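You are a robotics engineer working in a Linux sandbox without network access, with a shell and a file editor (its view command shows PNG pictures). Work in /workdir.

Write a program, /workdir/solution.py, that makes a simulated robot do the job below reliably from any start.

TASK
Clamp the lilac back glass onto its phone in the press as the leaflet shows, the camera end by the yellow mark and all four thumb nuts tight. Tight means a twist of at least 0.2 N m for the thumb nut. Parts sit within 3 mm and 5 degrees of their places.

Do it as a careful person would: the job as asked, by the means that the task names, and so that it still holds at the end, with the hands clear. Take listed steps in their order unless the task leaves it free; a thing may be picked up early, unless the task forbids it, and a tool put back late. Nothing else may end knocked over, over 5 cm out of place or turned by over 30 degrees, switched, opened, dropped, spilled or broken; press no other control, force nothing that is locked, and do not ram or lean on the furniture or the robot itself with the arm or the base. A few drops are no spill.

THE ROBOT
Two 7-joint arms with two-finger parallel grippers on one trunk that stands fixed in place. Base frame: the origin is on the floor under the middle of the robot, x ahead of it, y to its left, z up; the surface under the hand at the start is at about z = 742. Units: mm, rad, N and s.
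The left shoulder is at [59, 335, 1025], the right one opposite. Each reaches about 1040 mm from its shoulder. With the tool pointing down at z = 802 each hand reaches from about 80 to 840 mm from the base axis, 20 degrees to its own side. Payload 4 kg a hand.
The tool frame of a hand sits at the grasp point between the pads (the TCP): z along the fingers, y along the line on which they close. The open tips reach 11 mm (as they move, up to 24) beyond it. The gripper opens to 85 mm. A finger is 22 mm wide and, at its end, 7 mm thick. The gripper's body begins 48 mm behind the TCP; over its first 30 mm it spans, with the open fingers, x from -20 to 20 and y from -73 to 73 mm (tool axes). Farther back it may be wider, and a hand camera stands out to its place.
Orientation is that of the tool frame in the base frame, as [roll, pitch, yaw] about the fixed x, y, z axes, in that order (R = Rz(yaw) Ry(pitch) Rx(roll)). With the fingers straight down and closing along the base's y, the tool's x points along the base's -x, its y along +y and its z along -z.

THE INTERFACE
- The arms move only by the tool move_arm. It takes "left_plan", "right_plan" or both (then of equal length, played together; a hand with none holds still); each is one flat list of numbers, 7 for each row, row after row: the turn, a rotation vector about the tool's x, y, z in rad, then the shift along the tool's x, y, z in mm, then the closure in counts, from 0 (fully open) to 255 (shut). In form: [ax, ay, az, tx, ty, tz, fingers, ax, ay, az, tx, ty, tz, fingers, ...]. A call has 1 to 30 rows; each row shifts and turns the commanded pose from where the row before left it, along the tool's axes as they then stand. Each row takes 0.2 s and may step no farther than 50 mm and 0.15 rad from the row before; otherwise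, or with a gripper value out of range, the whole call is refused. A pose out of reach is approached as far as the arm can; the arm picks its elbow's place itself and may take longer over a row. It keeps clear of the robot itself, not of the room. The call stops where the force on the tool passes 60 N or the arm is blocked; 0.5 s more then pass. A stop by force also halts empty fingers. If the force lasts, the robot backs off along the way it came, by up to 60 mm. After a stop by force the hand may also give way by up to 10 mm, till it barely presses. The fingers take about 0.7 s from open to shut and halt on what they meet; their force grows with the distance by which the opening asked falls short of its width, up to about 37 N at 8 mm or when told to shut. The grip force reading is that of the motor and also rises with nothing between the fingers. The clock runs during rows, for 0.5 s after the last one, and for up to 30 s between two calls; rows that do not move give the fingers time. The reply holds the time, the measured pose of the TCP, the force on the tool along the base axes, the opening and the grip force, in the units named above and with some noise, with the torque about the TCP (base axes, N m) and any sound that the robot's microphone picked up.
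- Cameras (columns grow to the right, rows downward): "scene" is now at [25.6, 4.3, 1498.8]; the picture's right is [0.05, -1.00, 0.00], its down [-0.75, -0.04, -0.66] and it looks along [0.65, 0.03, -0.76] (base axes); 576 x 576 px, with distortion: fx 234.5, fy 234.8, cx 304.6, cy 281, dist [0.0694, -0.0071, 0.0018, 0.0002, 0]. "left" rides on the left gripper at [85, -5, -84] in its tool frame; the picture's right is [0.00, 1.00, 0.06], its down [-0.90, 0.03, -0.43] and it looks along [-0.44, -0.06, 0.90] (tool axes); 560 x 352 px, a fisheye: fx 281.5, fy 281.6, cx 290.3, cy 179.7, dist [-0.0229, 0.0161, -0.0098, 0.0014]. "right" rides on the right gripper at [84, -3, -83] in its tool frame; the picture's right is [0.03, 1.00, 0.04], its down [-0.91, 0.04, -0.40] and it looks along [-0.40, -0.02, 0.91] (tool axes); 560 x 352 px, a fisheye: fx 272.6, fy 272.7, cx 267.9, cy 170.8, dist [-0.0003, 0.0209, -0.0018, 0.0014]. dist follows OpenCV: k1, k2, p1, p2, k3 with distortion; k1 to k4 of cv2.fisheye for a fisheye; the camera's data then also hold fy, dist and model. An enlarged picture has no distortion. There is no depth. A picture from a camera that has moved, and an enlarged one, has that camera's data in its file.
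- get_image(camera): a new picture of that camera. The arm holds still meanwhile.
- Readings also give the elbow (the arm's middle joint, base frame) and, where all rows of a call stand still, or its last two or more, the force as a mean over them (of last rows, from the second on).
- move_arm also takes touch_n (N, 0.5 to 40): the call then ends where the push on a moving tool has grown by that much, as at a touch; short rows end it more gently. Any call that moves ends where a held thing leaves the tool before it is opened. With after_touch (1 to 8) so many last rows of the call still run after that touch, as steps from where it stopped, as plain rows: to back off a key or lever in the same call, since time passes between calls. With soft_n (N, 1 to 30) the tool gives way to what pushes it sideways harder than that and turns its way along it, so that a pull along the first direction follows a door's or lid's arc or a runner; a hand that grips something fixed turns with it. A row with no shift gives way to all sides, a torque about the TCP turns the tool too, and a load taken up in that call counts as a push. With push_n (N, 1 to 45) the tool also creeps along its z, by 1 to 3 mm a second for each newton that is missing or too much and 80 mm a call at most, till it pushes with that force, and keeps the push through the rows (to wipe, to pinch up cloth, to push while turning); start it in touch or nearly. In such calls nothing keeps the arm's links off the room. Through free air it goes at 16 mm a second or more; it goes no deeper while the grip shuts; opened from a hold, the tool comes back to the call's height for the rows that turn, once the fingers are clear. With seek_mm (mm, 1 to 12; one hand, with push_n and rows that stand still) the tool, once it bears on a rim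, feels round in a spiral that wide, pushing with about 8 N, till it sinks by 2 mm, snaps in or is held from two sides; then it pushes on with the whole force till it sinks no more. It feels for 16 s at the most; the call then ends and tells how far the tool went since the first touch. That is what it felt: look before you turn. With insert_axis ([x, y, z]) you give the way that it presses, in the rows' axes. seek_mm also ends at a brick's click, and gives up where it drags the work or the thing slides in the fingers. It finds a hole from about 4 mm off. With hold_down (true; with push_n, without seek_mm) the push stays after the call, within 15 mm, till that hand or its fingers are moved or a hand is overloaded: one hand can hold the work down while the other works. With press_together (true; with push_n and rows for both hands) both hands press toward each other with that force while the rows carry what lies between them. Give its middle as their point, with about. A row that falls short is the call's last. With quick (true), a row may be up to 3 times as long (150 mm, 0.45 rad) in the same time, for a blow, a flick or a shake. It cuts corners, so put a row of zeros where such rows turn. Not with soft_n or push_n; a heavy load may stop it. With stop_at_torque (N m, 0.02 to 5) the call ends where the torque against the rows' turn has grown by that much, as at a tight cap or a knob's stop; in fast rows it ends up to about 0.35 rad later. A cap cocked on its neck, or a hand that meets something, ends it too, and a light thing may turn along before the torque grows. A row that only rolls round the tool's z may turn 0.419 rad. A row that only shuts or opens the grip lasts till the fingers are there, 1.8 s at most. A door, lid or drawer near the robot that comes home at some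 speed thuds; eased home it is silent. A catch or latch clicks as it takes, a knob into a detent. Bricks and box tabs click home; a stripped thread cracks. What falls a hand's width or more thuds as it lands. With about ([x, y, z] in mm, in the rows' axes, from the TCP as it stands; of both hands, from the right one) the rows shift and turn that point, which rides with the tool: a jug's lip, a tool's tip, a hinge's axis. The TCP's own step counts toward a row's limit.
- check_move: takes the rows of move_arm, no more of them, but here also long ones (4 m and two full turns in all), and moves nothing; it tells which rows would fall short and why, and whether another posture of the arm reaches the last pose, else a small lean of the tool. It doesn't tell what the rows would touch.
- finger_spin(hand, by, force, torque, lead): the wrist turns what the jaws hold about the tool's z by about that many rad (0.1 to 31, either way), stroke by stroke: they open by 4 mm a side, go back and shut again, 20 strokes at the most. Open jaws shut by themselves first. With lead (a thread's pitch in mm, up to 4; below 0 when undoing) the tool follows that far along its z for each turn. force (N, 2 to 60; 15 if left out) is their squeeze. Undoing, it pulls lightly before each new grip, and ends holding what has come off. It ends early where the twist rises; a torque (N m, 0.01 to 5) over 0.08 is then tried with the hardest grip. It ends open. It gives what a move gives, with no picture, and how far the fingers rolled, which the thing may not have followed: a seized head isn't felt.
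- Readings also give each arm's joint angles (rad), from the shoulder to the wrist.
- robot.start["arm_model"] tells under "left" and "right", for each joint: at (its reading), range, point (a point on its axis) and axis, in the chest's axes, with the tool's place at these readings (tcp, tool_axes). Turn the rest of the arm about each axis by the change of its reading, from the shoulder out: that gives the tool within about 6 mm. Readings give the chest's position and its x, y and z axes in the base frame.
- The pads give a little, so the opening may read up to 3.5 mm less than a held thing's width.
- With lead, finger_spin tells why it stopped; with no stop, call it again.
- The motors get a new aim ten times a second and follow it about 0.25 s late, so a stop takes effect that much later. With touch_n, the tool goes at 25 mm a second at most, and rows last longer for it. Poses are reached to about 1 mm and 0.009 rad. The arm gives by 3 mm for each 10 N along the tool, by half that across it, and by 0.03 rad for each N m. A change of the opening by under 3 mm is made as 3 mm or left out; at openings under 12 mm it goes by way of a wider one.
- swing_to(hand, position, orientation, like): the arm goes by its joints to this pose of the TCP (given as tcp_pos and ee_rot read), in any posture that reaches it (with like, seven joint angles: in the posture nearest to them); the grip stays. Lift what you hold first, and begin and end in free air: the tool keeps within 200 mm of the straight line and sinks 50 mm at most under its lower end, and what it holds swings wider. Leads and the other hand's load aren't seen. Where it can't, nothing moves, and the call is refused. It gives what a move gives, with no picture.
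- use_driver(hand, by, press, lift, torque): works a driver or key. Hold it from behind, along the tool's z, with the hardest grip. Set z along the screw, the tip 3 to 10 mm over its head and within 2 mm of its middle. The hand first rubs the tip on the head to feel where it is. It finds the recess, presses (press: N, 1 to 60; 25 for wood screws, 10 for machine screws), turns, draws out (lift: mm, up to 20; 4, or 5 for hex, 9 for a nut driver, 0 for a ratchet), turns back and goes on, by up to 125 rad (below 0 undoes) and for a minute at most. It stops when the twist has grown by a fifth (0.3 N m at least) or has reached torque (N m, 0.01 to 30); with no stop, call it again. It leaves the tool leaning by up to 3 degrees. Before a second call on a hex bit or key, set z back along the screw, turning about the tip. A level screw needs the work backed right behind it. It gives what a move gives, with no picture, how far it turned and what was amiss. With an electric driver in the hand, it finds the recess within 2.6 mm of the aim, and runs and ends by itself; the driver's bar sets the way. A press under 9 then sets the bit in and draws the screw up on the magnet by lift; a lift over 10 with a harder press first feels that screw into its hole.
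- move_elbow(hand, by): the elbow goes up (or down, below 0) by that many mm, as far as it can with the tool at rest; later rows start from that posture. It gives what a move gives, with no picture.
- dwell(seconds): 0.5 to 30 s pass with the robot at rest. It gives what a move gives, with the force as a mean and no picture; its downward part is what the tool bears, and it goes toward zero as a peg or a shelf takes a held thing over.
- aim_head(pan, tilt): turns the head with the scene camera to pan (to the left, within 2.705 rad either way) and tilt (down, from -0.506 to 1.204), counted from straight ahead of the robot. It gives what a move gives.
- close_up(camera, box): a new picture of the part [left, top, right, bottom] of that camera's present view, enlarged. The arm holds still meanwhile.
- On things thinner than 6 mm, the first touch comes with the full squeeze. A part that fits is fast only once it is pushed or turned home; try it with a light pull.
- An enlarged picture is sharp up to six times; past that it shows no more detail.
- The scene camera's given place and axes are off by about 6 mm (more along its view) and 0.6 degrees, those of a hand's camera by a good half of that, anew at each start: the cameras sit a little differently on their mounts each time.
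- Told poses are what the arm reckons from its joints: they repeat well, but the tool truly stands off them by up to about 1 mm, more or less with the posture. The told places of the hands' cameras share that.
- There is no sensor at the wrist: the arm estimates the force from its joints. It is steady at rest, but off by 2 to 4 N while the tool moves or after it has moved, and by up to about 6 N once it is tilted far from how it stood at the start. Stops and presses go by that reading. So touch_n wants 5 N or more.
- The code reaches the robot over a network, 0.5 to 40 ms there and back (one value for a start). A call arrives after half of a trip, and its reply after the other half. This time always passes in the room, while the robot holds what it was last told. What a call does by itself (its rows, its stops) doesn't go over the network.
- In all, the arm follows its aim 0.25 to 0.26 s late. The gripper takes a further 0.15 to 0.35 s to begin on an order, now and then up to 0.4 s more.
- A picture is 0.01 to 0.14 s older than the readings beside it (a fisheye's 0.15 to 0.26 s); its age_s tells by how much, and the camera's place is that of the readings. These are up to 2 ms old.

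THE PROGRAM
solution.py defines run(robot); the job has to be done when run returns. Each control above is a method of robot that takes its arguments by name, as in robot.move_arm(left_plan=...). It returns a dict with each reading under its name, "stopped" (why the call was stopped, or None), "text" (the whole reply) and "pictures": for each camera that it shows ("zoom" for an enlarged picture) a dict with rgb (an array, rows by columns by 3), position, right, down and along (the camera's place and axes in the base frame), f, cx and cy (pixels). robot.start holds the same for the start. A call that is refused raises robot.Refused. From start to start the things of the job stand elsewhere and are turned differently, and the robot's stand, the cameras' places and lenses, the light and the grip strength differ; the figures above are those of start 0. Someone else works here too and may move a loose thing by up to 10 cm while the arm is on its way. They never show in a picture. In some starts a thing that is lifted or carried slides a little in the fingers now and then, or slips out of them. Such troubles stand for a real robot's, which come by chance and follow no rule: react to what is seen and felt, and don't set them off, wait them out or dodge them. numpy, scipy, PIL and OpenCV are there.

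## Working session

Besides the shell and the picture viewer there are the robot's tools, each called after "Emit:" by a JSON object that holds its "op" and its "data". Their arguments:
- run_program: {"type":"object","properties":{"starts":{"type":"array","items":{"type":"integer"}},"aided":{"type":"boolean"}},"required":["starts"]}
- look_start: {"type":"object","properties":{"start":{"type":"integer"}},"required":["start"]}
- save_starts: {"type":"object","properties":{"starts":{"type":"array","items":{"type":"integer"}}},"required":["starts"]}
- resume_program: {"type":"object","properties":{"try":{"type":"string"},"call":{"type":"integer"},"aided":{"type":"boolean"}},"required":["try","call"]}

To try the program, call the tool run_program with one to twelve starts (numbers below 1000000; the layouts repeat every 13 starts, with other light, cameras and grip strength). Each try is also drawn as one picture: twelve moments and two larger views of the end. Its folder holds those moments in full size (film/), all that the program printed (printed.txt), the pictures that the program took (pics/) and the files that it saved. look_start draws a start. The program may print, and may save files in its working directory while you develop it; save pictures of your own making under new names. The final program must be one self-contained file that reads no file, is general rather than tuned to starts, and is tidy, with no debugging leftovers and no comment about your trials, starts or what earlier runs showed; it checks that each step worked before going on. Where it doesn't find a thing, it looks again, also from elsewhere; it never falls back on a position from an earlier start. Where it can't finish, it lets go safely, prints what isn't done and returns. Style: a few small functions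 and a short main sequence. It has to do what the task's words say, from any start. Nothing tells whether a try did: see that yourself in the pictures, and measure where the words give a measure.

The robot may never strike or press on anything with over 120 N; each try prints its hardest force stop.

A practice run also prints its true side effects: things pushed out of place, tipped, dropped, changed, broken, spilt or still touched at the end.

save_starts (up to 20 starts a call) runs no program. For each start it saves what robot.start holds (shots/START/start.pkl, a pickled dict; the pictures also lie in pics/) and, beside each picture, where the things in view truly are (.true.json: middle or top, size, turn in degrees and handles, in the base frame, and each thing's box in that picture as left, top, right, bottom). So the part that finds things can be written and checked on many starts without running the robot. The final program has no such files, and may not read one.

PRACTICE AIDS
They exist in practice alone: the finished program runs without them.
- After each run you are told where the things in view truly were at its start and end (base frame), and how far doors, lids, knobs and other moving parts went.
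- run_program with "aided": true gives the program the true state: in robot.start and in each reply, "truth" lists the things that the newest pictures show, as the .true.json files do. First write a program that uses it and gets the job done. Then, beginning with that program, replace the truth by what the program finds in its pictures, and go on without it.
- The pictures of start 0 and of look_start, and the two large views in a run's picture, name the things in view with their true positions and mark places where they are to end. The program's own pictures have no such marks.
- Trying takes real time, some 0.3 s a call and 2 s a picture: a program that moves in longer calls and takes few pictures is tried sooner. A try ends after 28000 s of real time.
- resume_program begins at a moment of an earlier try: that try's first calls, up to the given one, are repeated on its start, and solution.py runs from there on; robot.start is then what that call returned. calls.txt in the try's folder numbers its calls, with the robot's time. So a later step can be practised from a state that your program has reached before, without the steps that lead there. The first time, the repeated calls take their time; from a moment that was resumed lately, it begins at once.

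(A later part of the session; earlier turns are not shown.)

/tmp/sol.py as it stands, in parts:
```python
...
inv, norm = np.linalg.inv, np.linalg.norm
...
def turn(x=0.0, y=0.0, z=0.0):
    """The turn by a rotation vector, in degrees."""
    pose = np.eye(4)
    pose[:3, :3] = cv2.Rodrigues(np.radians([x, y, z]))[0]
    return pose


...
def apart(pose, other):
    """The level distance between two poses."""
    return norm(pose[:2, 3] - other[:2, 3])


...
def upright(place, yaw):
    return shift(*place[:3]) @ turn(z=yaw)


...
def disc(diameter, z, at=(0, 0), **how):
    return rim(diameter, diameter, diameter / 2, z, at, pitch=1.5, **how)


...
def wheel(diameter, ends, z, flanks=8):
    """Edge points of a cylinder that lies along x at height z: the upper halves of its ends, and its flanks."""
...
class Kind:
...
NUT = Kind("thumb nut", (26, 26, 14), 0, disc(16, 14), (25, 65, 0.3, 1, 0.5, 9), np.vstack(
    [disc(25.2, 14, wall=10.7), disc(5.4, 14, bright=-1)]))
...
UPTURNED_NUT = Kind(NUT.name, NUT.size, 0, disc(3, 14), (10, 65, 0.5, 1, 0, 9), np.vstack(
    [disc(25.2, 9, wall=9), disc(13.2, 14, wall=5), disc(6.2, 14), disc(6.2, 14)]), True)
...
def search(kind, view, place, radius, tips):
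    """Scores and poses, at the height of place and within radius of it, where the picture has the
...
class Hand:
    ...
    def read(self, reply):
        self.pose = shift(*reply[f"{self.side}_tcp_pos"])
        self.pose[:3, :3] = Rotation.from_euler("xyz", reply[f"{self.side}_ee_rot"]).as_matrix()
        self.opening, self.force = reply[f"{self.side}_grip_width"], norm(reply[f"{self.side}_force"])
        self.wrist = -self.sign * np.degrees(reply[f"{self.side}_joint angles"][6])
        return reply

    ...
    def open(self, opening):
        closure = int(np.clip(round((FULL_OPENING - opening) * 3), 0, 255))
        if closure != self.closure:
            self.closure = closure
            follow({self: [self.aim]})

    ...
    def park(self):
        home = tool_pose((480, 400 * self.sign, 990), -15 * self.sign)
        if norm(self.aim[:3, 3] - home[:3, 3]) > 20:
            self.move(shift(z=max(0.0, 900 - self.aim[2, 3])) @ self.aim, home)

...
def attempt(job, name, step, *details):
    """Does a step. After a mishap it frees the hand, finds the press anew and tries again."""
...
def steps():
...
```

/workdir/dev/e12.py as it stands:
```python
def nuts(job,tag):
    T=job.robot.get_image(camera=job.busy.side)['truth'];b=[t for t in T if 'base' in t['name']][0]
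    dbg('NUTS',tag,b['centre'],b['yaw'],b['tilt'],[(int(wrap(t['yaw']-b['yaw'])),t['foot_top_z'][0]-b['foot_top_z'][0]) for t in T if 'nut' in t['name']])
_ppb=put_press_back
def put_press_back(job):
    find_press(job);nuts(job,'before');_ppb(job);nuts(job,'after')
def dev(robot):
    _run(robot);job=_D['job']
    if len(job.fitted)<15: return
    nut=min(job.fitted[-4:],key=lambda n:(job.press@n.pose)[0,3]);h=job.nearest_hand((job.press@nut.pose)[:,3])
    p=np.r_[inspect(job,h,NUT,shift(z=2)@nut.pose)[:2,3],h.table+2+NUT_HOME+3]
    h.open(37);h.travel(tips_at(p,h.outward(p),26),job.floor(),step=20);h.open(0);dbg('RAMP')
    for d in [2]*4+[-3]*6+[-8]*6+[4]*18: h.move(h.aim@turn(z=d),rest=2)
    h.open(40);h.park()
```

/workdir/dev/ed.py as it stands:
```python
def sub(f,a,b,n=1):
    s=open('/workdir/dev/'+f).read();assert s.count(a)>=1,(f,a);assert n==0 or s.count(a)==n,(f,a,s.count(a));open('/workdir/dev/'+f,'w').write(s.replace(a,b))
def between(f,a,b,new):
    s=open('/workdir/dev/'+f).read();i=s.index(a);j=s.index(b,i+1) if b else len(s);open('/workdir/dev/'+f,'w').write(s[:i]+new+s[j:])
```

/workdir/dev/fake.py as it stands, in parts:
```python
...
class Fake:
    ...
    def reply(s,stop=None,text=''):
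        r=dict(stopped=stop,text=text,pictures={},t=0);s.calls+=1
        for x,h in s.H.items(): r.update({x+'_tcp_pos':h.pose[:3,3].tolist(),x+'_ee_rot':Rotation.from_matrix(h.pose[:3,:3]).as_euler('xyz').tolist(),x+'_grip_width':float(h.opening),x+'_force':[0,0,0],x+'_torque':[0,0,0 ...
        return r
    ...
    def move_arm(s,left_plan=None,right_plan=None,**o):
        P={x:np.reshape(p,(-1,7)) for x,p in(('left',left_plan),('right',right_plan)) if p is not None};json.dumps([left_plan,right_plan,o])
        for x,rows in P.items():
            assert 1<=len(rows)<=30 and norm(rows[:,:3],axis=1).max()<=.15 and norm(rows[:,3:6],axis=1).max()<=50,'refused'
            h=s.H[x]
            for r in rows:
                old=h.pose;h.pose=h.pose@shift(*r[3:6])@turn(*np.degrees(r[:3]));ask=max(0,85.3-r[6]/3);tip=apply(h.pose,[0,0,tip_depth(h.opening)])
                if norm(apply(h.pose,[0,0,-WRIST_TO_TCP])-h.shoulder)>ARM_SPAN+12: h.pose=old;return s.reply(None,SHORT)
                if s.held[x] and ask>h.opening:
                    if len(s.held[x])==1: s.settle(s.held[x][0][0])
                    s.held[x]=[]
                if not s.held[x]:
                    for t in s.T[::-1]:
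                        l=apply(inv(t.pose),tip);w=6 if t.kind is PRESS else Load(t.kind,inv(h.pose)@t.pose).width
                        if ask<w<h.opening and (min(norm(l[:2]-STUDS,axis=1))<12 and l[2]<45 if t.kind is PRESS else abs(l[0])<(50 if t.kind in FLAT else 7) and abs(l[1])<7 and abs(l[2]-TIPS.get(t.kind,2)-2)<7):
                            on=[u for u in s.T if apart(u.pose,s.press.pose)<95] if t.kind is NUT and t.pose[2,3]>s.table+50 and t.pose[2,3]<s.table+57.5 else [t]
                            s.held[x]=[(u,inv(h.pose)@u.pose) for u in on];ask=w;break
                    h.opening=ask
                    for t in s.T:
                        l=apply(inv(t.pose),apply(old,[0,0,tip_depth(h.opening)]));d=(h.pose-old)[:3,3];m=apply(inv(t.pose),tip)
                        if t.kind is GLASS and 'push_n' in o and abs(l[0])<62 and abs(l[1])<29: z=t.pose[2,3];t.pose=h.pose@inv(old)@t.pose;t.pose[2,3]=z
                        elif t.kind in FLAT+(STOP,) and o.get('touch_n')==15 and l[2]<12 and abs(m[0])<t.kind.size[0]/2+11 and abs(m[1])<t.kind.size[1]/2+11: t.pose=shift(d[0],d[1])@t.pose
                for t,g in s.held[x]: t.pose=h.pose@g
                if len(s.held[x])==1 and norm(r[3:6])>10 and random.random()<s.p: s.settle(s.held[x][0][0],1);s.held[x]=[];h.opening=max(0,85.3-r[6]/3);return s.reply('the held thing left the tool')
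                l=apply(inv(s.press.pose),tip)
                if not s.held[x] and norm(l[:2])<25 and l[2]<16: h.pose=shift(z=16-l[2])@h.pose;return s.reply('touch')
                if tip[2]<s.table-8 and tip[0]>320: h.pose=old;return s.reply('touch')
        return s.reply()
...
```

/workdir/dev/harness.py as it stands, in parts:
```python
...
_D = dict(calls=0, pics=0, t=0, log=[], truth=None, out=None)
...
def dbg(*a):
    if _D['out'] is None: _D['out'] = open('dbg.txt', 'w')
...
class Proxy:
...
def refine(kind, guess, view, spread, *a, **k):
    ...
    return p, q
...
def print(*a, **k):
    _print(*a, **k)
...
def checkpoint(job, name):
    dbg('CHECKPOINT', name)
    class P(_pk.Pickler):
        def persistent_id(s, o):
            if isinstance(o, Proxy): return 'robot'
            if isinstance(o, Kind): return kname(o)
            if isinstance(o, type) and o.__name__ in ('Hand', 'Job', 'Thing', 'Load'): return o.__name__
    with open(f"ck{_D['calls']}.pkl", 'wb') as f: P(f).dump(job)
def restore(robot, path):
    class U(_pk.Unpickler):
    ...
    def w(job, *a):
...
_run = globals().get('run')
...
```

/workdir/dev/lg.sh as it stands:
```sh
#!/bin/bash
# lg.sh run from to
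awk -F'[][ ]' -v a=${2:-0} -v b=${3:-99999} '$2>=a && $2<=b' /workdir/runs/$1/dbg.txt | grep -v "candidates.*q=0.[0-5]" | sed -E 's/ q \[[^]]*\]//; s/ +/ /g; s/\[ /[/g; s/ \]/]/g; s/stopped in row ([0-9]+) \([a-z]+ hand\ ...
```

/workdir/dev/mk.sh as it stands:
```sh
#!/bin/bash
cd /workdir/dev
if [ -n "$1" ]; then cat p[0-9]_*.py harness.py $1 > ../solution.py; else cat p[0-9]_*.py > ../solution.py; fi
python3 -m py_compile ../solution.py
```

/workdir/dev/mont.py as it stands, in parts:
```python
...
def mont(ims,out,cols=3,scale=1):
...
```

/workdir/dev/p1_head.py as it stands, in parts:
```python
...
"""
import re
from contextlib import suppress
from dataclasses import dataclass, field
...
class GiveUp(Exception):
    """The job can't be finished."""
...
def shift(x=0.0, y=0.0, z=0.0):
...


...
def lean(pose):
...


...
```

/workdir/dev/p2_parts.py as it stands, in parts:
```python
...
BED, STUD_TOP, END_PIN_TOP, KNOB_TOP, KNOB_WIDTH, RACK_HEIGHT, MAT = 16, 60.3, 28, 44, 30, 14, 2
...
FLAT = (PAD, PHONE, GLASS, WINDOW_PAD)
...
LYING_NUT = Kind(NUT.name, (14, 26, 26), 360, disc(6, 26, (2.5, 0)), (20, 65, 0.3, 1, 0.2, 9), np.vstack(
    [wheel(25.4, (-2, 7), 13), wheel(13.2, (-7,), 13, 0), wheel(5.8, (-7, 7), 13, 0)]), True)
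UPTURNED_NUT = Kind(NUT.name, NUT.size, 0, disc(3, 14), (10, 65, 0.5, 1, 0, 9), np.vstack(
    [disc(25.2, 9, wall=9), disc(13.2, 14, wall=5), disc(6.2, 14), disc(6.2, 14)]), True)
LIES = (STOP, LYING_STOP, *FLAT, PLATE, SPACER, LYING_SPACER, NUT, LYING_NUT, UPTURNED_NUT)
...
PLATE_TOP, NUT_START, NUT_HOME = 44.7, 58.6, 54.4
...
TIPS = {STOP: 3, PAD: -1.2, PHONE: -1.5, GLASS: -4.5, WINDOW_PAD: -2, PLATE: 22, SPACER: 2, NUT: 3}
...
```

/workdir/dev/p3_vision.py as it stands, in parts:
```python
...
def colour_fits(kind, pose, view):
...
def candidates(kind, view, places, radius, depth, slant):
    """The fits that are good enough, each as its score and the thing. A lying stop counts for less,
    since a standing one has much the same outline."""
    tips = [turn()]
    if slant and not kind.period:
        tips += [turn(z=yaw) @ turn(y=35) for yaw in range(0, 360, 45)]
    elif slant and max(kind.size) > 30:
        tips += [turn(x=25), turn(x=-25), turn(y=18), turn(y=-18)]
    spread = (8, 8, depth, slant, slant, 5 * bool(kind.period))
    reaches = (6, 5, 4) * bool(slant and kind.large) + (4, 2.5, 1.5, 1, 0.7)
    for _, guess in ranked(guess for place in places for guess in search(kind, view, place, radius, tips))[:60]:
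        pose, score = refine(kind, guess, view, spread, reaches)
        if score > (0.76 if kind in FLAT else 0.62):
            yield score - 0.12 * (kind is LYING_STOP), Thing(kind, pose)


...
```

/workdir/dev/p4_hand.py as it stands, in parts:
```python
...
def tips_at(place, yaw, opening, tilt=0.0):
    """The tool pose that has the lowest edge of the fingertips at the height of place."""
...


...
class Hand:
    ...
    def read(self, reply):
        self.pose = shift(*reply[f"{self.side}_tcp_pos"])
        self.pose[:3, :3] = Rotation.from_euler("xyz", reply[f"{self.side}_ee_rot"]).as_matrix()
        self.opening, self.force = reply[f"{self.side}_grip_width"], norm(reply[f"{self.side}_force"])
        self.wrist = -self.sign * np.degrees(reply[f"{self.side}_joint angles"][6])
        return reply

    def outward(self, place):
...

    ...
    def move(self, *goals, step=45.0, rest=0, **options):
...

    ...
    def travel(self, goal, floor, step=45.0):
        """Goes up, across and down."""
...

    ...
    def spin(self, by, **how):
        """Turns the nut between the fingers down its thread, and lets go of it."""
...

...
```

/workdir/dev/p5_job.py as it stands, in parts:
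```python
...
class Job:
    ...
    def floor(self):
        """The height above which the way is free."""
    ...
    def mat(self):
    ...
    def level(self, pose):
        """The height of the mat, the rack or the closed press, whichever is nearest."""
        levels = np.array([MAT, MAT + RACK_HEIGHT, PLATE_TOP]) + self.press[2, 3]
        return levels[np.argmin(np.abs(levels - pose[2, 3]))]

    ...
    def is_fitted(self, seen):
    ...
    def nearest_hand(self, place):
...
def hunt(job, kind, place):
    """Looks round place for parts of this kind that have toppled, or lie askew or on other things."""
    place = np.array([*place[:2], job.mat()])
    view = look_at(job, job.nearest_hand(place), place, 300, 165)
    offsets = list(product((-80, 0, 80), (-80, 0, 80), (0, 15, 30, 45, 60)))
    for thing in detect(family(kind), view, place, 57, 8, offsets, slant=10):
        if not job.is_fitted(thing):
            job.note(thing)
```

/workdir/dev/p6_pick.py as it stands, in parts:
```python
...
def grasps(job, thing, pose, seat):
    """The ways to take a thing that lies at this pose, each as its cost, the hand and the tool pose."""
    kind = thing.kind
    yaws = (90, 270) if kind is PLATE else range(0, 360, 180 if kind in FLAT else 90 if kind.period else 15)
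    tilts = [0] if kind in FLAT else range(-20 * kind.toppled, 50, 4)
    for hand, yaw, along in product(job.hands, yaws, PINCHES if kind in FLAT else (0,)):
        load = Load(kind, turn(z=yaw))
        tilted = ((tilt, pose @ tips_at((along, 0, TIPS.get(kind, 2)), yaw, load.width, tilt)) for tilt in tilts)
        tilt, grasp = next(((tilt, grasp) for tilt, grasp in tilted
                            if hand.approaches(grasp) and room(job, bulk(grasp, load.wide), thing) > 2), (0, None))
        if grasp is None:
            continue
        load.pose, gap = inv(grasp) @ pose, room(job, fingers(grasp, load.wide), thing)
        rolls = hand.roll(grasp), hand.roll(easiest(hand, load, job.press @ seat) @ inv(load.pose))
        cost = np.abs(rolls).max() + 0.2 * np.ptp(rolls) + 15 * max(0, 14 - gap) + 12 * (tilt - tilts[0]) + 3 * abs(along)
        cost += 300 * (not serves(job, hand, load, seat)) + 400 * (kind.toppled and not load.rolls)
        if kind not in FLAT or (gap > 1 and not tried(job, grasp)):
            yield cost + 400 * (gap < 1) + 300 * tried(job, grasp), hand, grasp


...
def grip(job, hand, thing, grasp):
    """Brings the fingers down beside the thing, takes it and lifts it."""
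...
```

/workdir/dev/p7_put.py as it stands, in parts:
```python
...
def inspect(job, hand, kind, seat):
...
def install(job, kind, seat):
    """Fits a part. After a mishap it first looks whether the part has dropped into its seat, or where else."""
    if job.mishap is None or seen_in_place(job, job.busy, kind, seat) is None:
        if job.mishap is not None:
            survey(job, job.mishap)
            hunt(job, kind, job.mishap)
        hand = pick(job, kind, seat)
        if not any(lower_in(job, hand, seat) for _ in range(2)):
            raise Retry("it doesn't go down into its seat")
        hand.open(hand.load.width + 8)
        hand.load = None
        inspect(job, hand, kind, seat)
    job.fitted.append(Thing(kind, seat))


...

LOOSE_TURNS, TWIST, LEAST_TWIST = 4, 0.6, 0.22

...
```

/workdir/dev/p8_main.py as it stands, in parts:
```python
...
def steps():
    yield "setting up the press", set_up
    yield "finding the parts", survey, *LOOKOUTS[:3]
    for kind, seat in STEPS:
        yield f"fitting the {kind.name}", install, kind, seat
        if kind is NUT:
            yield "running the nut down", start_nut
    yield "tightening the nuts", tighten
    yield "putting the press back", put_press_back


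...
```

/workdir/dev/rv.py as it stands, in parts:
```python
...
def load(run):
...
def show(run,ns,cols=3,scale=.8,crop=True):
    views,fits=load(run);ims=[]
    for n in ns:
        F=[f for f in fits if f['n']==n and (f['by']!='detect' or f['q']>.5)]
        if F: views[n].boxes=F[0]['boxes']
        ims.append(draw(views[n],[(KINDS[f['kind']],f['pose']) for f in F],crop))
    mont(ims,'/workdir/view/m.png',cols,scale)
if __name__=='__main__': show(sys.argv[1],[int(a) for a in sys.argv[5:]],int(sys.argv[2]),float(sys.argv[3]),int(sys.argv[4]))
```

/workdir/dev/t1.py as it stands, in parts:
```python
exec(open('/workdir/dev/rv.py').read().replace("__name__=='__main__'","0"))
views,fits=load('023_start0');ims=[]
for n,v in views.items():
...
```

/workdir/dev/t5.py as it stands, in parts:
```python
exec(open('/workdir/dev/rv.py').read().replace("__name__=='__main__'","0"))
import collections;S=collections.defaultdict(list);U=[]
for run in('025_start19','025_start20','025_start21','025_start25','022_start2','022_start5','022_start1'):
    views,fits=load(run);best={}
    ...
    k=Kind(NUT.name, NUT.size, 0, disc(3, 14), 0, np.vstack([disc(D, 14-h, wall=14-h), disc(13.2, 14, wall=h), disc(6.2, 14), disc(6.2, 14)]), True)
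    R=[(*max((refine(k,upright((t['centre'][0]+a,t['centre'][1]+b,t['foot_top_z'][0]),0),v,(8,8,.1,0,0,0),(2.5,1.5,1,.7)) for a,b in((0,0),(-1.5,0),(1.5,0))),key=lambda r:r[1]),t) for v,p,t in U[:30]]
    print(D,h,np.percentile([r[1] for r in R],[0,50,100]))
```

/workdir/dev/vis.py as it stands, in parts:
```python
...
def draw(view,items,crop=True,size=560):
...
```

```bash
cd /workdir/dev && cat > t6.py <<'E'
exec(open('/workdir/dev/rv.py').read().replace("__name__=='__main__'","0"))
views,fits=load('025_start19');V=[views[n] for n in(155,156,157,215,216,229)]+[load('023_start0')[0][5]]
def K(D,z,w,H,d=13.2,b=6.2): return Kind(NUT.name, NUT.size, 0, disc(3, 14), UPTURNED_NUT.colour, np.vstack([disc(D, z, wall=w), disc(d, H, wall=H-9), disc(b, H), disc(b, H)]), True)
def go(k):
    R=[]
    for v in V:
        t=[t for t in v.truth if 'nut' in t['name'] and t['tilt']>20][0]
        R.append((v,*max((refine(k,g,v,(8,8,.1,0,0,0),(4,2.5,1.5,1,.7)) for s,g in search(k,v,np.array([*t['centre'][:2],t['foot_top_z'][0]]),20,[turn()])),key=lambda r:r[1],default=(np.eye(4),0)),t))
    return R
for a in[(25.2,9,9,14),(25.2,8,8,14),(24,9,9,14),(25.2,7.5,7,14),(25.6,7.5,7,14),(24.8,8,7.5,14),(24.8,8,7.5,14,13,6)]:
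    R=go(K(*a));print(a,np.array([r[2] for r in R]),np.array([norm(r[1][:2,3]-r[3]['centre'][:2]) for r in R]).round(1))
k=K(24.8,8,7.5,14);mont([draw(v,[(k,p)]) for v,p,q,t in go(k)[:4]],'/workdir/view/m.png',4,.6)
E
python3 t6.py
```

```text
(25.2, 9, 9, 14) [0.62 0.59 0.61 0.71 0.7  0.62 0.77] [1.3 1.3 2.1 0.6 0.9 0.2 4.1]
(25.2, 8, 8, 14) [0.59 0.57 0.54 0.65 0.64 0.64 0.69] [1.4 1.4 2.5 0.6 1.2 0.2 3.9]
(24, 9, 9, 14) [0.48 0.5  0.41 0.3  0.45 0.31 0.68] [1.5 1.3 1.5 0.6 0.4 0.3 4.1]
(25.2, 7.5, 7, 14) [0.55 0.51 0.53 0.61 0.58 0.6  0.71] [1.4 1.5 2.9 0.6 1.5 0.3 3.8]
(25.6, 7.5, 7, 14) [0.54 0.55 0.52 0.69 0.57 0.64 0.66] [1.4 1.4 2.7 0.6 1.4 0.2 3.9]
(24.8, 8, 7.5, 14) [0.55 0.57 0.42 0.45 0.47 0.53 0.69] [1.4 1.3 2.1 0.5 0.9 0.3 3.9]
(24.8, 8, 7.5, 14, 13, 6) [0.46 0.45 0.36 0.42 0.43 0.52 0.75] [1.6 1.2 2.2 0.4 1.  0.4 3.9]
```

View /workdir/view/m.png

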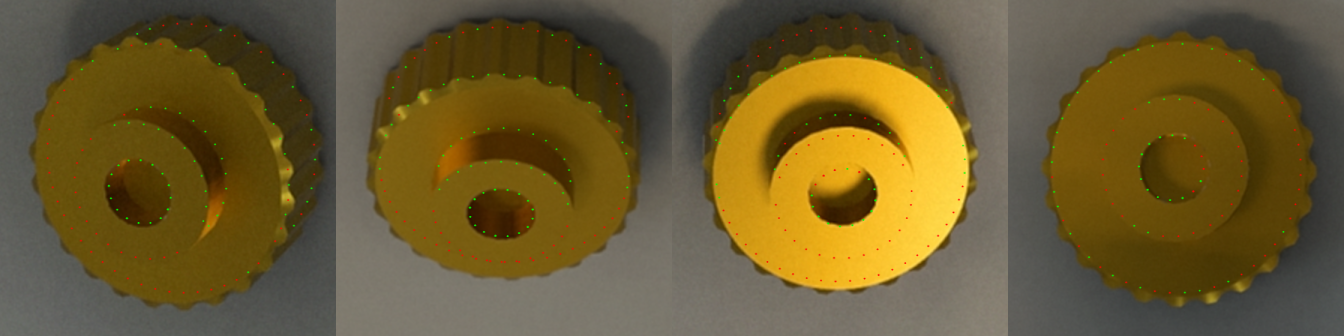

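```bash
cd /workdir/dev && python3 - <<'E'
s=open('t6.py').read();i=s.index('for a in[');s=s[:i]+'''for a in[(D,z,z,14,14,6.4) for D in(25.2,25.8) for z in(9,10)]:
    R=go(K(*a));print(a,np.array([r[2] for r in R]),np.array([norm(r[1][:2,3]-r[3]['centre'][:2]) for r in R]).round(1))
vv=load('023_start0')[0]
for D in(25.4,26):
  for h in(4,5):
    k=Kind(NUT.name,(14,26,26),360,0,0,np.vstack([wheel(D,(h-7,7),13),wheel(14,(-7,),13,0),wheel(6,(-7,7),13,0)]),True)
    print(D,h,np.array([refine(k,upright((471,-254+dy,742),y),vv[n],(8,8,4,0,0,5),(4,2.5,1.5,1,.7))[1] for n,y,dy in((3,-90,0),(3,90,-5),(7,90,0),(7,-90,5))]))
''';exec(s)
E
```

```text
(25.2, 9, 9, 14, 14, 6.4) [0.68 0.57 0.73 0.74 0.8  0.67 0.75] [1.3 1.5 2.  0.6 0.8 0.2 4. ]
(25.2, 10, 10, 14, 14, 6.4) [0.72 0.77 0.78 0.73 0.81 0.7  0.56] [1.4 1.5 1.8 0.7 0.6 0.2 4.2]
(25.8, 9, 9, 14, 14, 6.4) [0.76 0.69 0.71 0.69 0.76 0.72 0.6 ] [1.4 1.5 1.9 0.8 0.7 0.3 4.1]
(25.8, 10, 10, 14, 14, 6.4) [0.75 0.76 0.78 0.69 0.82 0.73 0.51] [1.3 1.5 1.7 0.7 0.5 0.2 4.1]
25.4 4 [0.86 0.78 0.78 0.67]
25.4 5 [0.82 0.67 0.75 0.62]
26 4 [0.81 0.79 0.68 0.64]
26 5 [0.84 0.73 0.82 0.62]
```

```bash
cd /workdir/dev && python3 - <<'E'
from ed import *
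f='p2_parts.py'
sub(f,"[wheel(25.4, (-2, 7), 13), wheel(13.2, (-7,), 13, 0), wheel(5.8, (-7, 7), 13, 0)]","[wheel(25.6, (-2.4, 7), 13), wheel(14, (-7,), 13, 0), wheel(6, (-7, 7), 13, 0)]")
sub(f,"[disc(25.2, 9, wall=9), disc(13.2, 14, wall=5), disc(6.2, 14), disc(6.2, 14)]","[disc(25.5, 9.8, wall=9.8), disc(14, 14, wall=4.2), disc(6.4, 14), disc(6.4, 14)]")
sub(f,"disc(3, 14), (10, 65, 0.5, 1, 0, 9)","disc(1.5, 14), (10, 65, 0.68, 1, 0, 9)")
f='p3_vision.py'
sub(f,'''    """The fits that are good enough, each as its score and the thing. A lying stop counts for less,
    since a standing one has much the same outline."""''','''    """The fits that are good enough, each as its score and the thing. A nut whose bore shows is not
    upright, and a lying stop counts for less, since a standing one has much the same outline."""''')
sub(f,'''        if score > (0.76 if kind in FLAT else 0.62):
''','''        upturned = kind is NUT and colour_fits(UPTURNED_NUT, pose, view)
        if score > (0.76 if kind in FLAT else 0.6) and lean(pose) < 50 and not upturned:
''')
f='p4_hand.py'
sub(f,"        self.wrist = ",'''        self.twist = reply[f"{self.side}_torque"][2]
        self.wrist = ''')
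f='p5_job.py'
sub(f,'''"""The height of the mat, the rack or the closed press, whichever is nearest."""
        levels = np.array([MAT, MAT + RACK_HEIGHT, PLATE_TOP])''','''"""The height of the table or mat, the rack or the closed press, whichever is nearest."""
        levels = np.array([MAT * (pose[0, 3] > self.home[0, 3] - 100), MAT + RACK_HEIGHT, PLATE_TOP])''')
sub(f,"        if not job.is_fitted(thing):","        if thing.pose[2, 3] > job.mat() - 14 and not job.is_fitted(thing):")
sub('p6_pick.py',"TIPS.get(kind, 2)","TIPS.get(kind, 0.5)")
f='p7_put.py'
sub(f,'''            hunt(job, kind, job.mishap)
''','''            if not any(thing.kind is kind and kind.large for thing in job.loose):
                hunt(job, kind, job.mishap)
''')
between(f,"LOOSE_TURNS, TWIST",None,'''LOOSE_TURNS, STROKE, TWIST = 4, 140, 0.25


def straddle(job, nut):
    """Looks for a nut on its stud and brings the open fingers of the nearer hand down round it."""
    hand = job.nearest_hand((job.press @ nut.pose)[:, 3])
    place = np.r_[inspect(job, hand, NUT, nut.pose)[:2, 3], hand.table + nut.pose[2, 3] + TIPS[NUT]]
    hand.open(NUT.size[0] + 11)
    hand.travel(tips_at(place, hand.outward(place) + STROKE / 2, NUT.size[0]), job.floor(), step=20)
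    return hand


def start_nut(job):
    """Runs the newest nut most of the way down."""
    nut = job.fitted[-1]
    hand = straddle(job, nut)
    while (turns := LOOSE_TURNS - NUT_START + nut.pose[2, 3]) > 0.1:
        reply = hand.spin(2 * np.pi * turns)
        nut.pose = shift(z=-max(0.1, reply["fingers rolled"] / (2 * np.pi))) @ nut.pose


def wrench(job, nut):
    """Turns a nut on by one stroke with the hardest grip. Tells whether it holds against the twist."""
    hand = straddle(job, nut)
    hand.open(0)
    stopped = hand.move(hand.aim @ turn(z=STROKE), stop_at_torque=TWIST)
    hand.move(hand.aim @ turn(z=10), rest=2)
    twist = hand.twist
    hand.open(NUT.size[0] + 11)
    nut.pose = shift(z=max(-STROKE / 360, NUT_HOME - nut.pose[2, 3])) @ nut.pose
    return bool(stopped) and twist - hand.twist > TWIST


def tighten(job):
    """Tightens the nuts crosswise and bit by bit, so that the plate stays level, till all of them hold twice running."""
    held = 0
    for _ in range(16):
        held = held + 1 if all([wrench(job, nut) for nut in job.fitted[-4:]]) else 0
        if held == 2:
            return
    raise GiveUp("the nuts don't come tight")


''')
sub('p1_head.py',"import re\n","")
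E
grep "CHECKPOINT" ../runs/025_start25/dbg.txt | tr '\n' ' ' | sed 's/CHECKPOINT//g; s/fitting the//g'
```

```text
[54 117s]  setting up the press [64 164s]  finding the parts [84 204s]   end stop [105 231s]   end stop [144 305s]   plain pad [165 335s]   phone [200 392s]   back glass [246 470s]   windowed pad [272 506s]   pressure plate [295 534s]   spacer [316 561s]   spacer [339 592s]   spacer [361 618s]   spacer [382 650s]   thumb nut [390 772s]  running the nut down [412 806s]   thumb nut [418 920s]  running the nut down [441 955s]   thumb nut [449 1075s]  running the nut down [473 1113s]   thumb nut [482 1236s]  running the nut down 
```

```bash
cd /workdir/dev && cat >> harness.py <<'E'
def resume(robot, run, call, upto=None):
    d = f'/workdir/runs/{run}'; job = restore(robot, f'{d}/ck{call}.pkl'); _D['job'] = job
    done = [int(l[1:].split()[0]) for l in open(d + '/dbg.txt') if 'CHECKPOINT' in l].index(call) + 1
    for step in list(steps())[done:][:upto]: attempt(job, *step)
    return job
E
python3 - <<'E'
from ed import *
sub('e12.py',"_run(robot);job=_D['job']","job=resume(robot,'025_start25',473)")
sub('fake.py',"x+'_torque':[0,0,0]","x+'_torque':[0,0,.4*bool(s.held[x] and getattr(s,'tight',0))]")
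sub('fake.py',"                for t,g in s.held[x]: t.pose=h.pose@g\n",'''                if s.held[x] and norm(r[3:6])<1e-6 and abs(r[2])>.01 and len(s.held[x])>1:
                    n=min([t for t in s.T if t.kind is NUT],key=lambda t:apart(t.pose,h.pose));s.tight=n.pose[2,3]-s.press.pose[2,3]<NUT_HOME-.3
                    if not s.tight: n.pose=shift(z=-r[2]/6.28)@n.pose
                    s.held[x]=[(u,inv(h.pose)@u.pose) for u,g in s.held[x]]
                    if s.tight and 'stop_at_torque' in o: return s.reply('torque')
                for t,g in s.held[x]: t.pose=h.pose@g
''')
E
python3 fake.py 0.015 13; ./mk.sh e12.py
```

```text
0:457/4 1:590/10 2:498/5 3:490/4 4:487/4 5:487/5 6:491/5 7:469/4 8:421/2 9:619/12 10:434/3 11:481/4 12:500/6 
```

Emit:
{"op": "resume_program", "data": {"try": "025_start25", "call": 473, "aided": true}}

```text
start 25: the program ran to its end; ended at 2337 s after 606 calls; force stops 0; side effects: none; picture: runs/026_start25/film.png
truly, at the start (base frame, mm): press base middle [692.0, -21.0, 768.0], turned -118.0 degrees; plain silicone pad middle [831.0, -39.0, 741.0], turned -106.0 degrees; freshly glued phone middle [669.0, 223.0, 757.0], turned 72.0 degrees; lilac back glass middle [767.0, 211.0, 753.0], turned 82.0 degrees; windowed silicone pad middle [870.0, 198.0, 755.0], turned 73.0 degrees; pressure plate middle [826.0, -243.0, 760.0], turned -90.0 degrees; end stop middle [668.0, -198.0, 746.0], turned 106.0 degrees; end stop middle [711.0, -289.0, 746.0], turned -66.0 degrees; nylon spacer middle [748.0, -185.0, 743.0], turned -84.0 degrees; nylon spacer middle [697.0, -257.0, 743.0], turned -102.0 degrees; nylon spacer middle [667.0, 117.0, 743.0], turned -99.0 degrees; nylon spacer middle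 [596.0, -265.0, 743.0], turned -112.0 degrees; thumb nut middle [615.0, -143.0, 745.0], turned -69.0 degrees; thumb nut middle [645.0, -312.0, 745.0], turned -75.0 degrees; thumb nut middle [749.0, 120.0, 745.0], turned -96.0 degrees; thumb nut middle [629.0, -239.0, 745.0], turned -99.0 degrees
truly, at the end (base frame, mm): press base middle [501.0, -9.0, 766.0], turned -116.0 degrees; plain silicone pad middle [500.0, -9.0, 754.0], turned -116.0 degrees; freshly glued phone middle [500.0, -9.0, 761.0], turned -116.0 degrees; lilac back glass middle [501.0, -8.0, 764.0], turned -117.0 degrees; windowed silicone pad middle [500.0, -9.0, 767.0], turned -117.0 degrees; pressure plate middle [501.0, -9.0, 792.0], turned -116.0 degrees; end stop middle [533.0, 56.0, 760.0], turned 64.0 degrees; end stop middle [468.0, -73.0, 760.0], turned -116.0 degrees; nylon spacer middle [498.0, 82.0, 785.0], turned -55.0 degrees; nylon spacer middle [573.0, 45.0, 785.0], turned -66.0 degrees; nylon spacer middle [502.0, -99.0, 785.0], turned -129.0 degrees; nylon spacer middle [427.0, -61.0, 785.0], turned -107.0 degrees; thumb nut middle [503.0, -99.0, 797.0], turned -48.0 degrees; thumb nut middle [498.0, 82.0, 797.0], turned -35.0 degrees; thumb nut middle [427.0, -62.0, 797.0], turned -61.0 degrees; thumb nut middle [574.0, 44.0, 797.0], turned -129.0 degrees
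e "solution.py", line 1297, in tighten
    raise GiveUp("the nuts don't come tight")
<run_path>.GiveUp: the nuts don't come tight

real 1695
```

```bash
cd /workdir/dev && cat > wr.py <<'E'
import sys,re
for run in sys.argv[1:]:
    L=[l for l in open(f'/workdir/runs/{run}/dbg.txt') if ' . ' in l];o=[]
    tz=lambda l:float(re.search(r'Tz (\S+)',l)[1])
    for i,l in enumerate(L):
        if 'stop_at_torque' in l:
            m=re.search(r'row (\d+)',l);o.append(f"r{m[1] if m else '--'}:"+','.join(f'{100*tz(L[i+k]):.0f}' for k in(-1,0,1,2)))
    print(run,' | '.join(' '.join(o[i:i+4]) for i in range(0,min(len(o),32),4)))
E
python3 wr.py 026_start25; ./lg.sh 026_start25 1 9 220 | grep fing;  ./lg.sh 026_start25 70 79 250
```

```text
026_start25 r--:15,28,42,37 r--:13,24,20,7 r--:27,31,32,33 r--:11,17,5,4 | r6:24,34,26,23 r13:5,4,20,8 r--:32,28,32,26 r7:9,-2,36,25 | r8:27,30,28,26 r6:11,-7,29,8 r10:30,5,31,22 r3:10,4,9,5 | r9:19,27,31,14 r5:26,-20,31,5 r3:17,31,37,26 r9:17,-2,36,14 | r4:19,8,35,24 r4:19,-11,51,21 r3:36,45,38,27 r5:27,0,49,18 | r2:27,19,45,33 r3:14,6,42,23 r3:34,15,41,23 r3:9,-16,50,29 | r2:28,24,46,14 r2:22,19,37,18 r2:16,1,30,24 r3:19,2,39,21 | r2:16,20,53,23 r3:27,0,43,20 r3:36,14,21,30 r4:18,12,31,15
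[8 1193s] . fing r [428.1 -62.7 820.] [179.3 0.7 -174.1] w 40.0 0.1 F [-1.7,-0.9,0.4] Tz 0.01 {'hand': 'right','by': np.float64(25.132741228718345),'lead': 1} fingers rolled: 17.453 strokes: 6
[9 1236s] . fing r [427.7 -62.7 820.1] [-179.1 0.8 -74.3] w 39.3 0.1 F [-1.5,-0.3,0.3] Tz 0.07 {'hand': 'right','by': np.float64(7.679741228718336),'lead': 1} fingers rolled: 7.679 strokes: 4
[70 1365s] l [573.9 44.4 817.5] [-179.9 -0.2 40.5] w 26.5 26.1 F [-0.8,-3.8,0.5] Tz 0.32 
[71 1369s] l [573.7 44.1 817.1] [-179.9 -0.2 -99.2] w 25.5 25.7 F [2.1,-3.4,-3.1] Tz 0.28 {'stop_at_torque': 0.25}
[72 1370s] l [573.6 44.1 817.1] [180. 0. -109.4] w 25.5 25.9 F [2.2,-3.7,-1.6] Tz 0.32 
[73 1372s] l [573.6 44.1 817.] [180. 0. -109.5] w 37.2 0.0 F [-0.7,-1.0,-1.5] Tz 0.26 
[74 1375s] l [480.2 401.1 990.6] [-179.8 0. -15.] w 37.2 0.0 F [-0.8,-1.6,-2.4] Tz 0.25 
[75 1380s] r [427.8 -62.4 875.7] [179.8 0.1 36.3] w 37.2 0.0 F [0.2,-1.0,0.7] Tz 0.24 
[76 1380s] fit#9 seen_in_place thumb nut [428.3 -62.7 789.9 -0.2 -0.2 63.6] q=0.98 d [-0.4 -0.9 -0.8 -0.2 -0.2 0.] true [427.0,-62.0] 790.0 135.0 0
[77 1383s] r [428.5 -63.3 818.2] [-179.9 0.2 106.2] w 37.2 0.1 F [-1.6,-1.0,0.3] Tz 0.06 
[78 1384s] r [428.8 -63.3 816.9] [-179.9 0.2 106.2] w 36.9 0.1 F [-1.3,-1.3,0.1] Tz 0.06 
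[79 1385s] r [428.3 -63.5 817.] [-179.8 0.2 106.2] w 26.5 25.9 F [-2.5,-1.9,1.0] Tz 0.09 
```

```bash
cd /workdir/dev && python3 - <<'E'
s=open('e12.py').read();s=s[:s.index('def dev')]+'''def dev(robot):
    job=resume(robot,'025_start25',473,1)
    def sp(h,by,**k):
        r=h.spin(by,**k);w=r['stopped'] or '';return f"{r['fingers rolled']:.1f}/{r['strokes']}"+('T' if 'asked' in w else w[-9:])
    for rnd in range(3):
        dbg('RES round',rnd,[sp(straddle(job,n),2.5,torque=.3,force=f) for n,f in zip(job.fitted[-4:],(15,60,60,15))])
    for n in job.fitted[-4:]:
        h=straddle(job,n)
        dbg('RES tight',[sp(h,by,torque=t,force=f) for by,t,f in((1,.25,15),(1,.25,60),(2.5,.25,60),(1,.35,60),(1,.3,6))])
    attempt(job,'back',put_press_back)
    for h in job.hands: h.park()
'''
open('e13.py','w').write(s)
E
./mk.sh e13.py
```

```text
(no output)
```

Emit:
{"op": "resume_program", "data": {"try": "025_start25", "call": 473, "aided": true}}

```text
start 25: the program ran to its end; ended at 1817 s after 136 calls; force stops 0; side effects: none; picture: runs/027_start25/film.png
truly, at the start (base frame, mm): press base middle [692.0, -21.0, 768.0], turned -118.0 degrees; plain silicone pad middle [831.0, -39.0, 741.0], turned -106.0 degrees; freshly glued phone middle [669.0, 223.0, 757.0], turned 72.0 degrees; lilac back glass middle [767.0, 211.0, 753.0], turned 82.0 degrees; windowed silicone pad middle [870.0, 198.0, 755.0], turned 73.0 degrees; pressure plate middle [826.0, -243.0, 760.0], turned -90.0 degrees; end stop middle [668.0, -198.0, 746.0], turned 106.0 degrees; end stop middle [711.0, -289.0, 746.0], turned -66.0 degrees; nylon spacer middle [748.0, -185.0, 743.0], turned -84.0 degrees; nylon spacer middle [697.0, -257.0, 743.0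], turned -102.0 degrees; nylon spacer middle [667.0, 117.0, 743.0], turned -99.0 degrees; nylon spacer middle [596.0, -265.0, 743.0], turned -112.0 degrees; thumb nut middle [615.0, -143.0, 745.0], turned -69.0 degrees; thumb nut middle [645.0, -312.0, 745.0], turned -75.0 degrees; thumb nut middle [749.0, 120.0, 745.0], turned -96.0 degrees; thumb nut middle [629.0, -239.0, 745.0], turned -99.0 degrees
truly, at the end (base frame, mm): press base middle [500.0, -9.0, 766.0], turned -116.0 degrees; pressure plate middle [501.0, -9.0, 792.0], turned -116.0 degrees; nylon spacer middle [498.0, 81.0, 785.0], turned -57.0 degrees; nylon spacer middle [573.0, 44.0, 785.0], turned -66.0 degrees; nylon spacer middle [503.0, -100.0, 785.0], turned -130.0 degrees; nylon spacer middle [427.0, -62.0, 785.0], turned -107.0 degrees; thumb nut middle [503.0, -99.0, 797.0], turned -40.0 degrees; thumb nut middle [498.0, 82.0, 797.0], turned -51.0 degrees; thumb nut middle [427.0, -62.0, 797.0], turned -60.0 degrees; thumb nut middle [574.0, 44.0, 797.0], turned -130.0 degrees; black lead middle [578.0, 536.0, 741.0]; black round plug middle [656.0, 529.0, 744.0], turned -44.0 degrees; black round plug middle [680.0, 611.0, 744.0], turned -24.0 degrees; ribbed wooden rest middle [771.0, 212.0, 745.0], turned -101.0 degrees
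^^^^^^^^^^^^^^^^^^^^^^^^^^^^^^^^^^^^^^^^^^^^^^^^^^^^^^^
TypeError: traced.<locals>.w() got an unexpected keyword argument 'pitch'

real 1334
```

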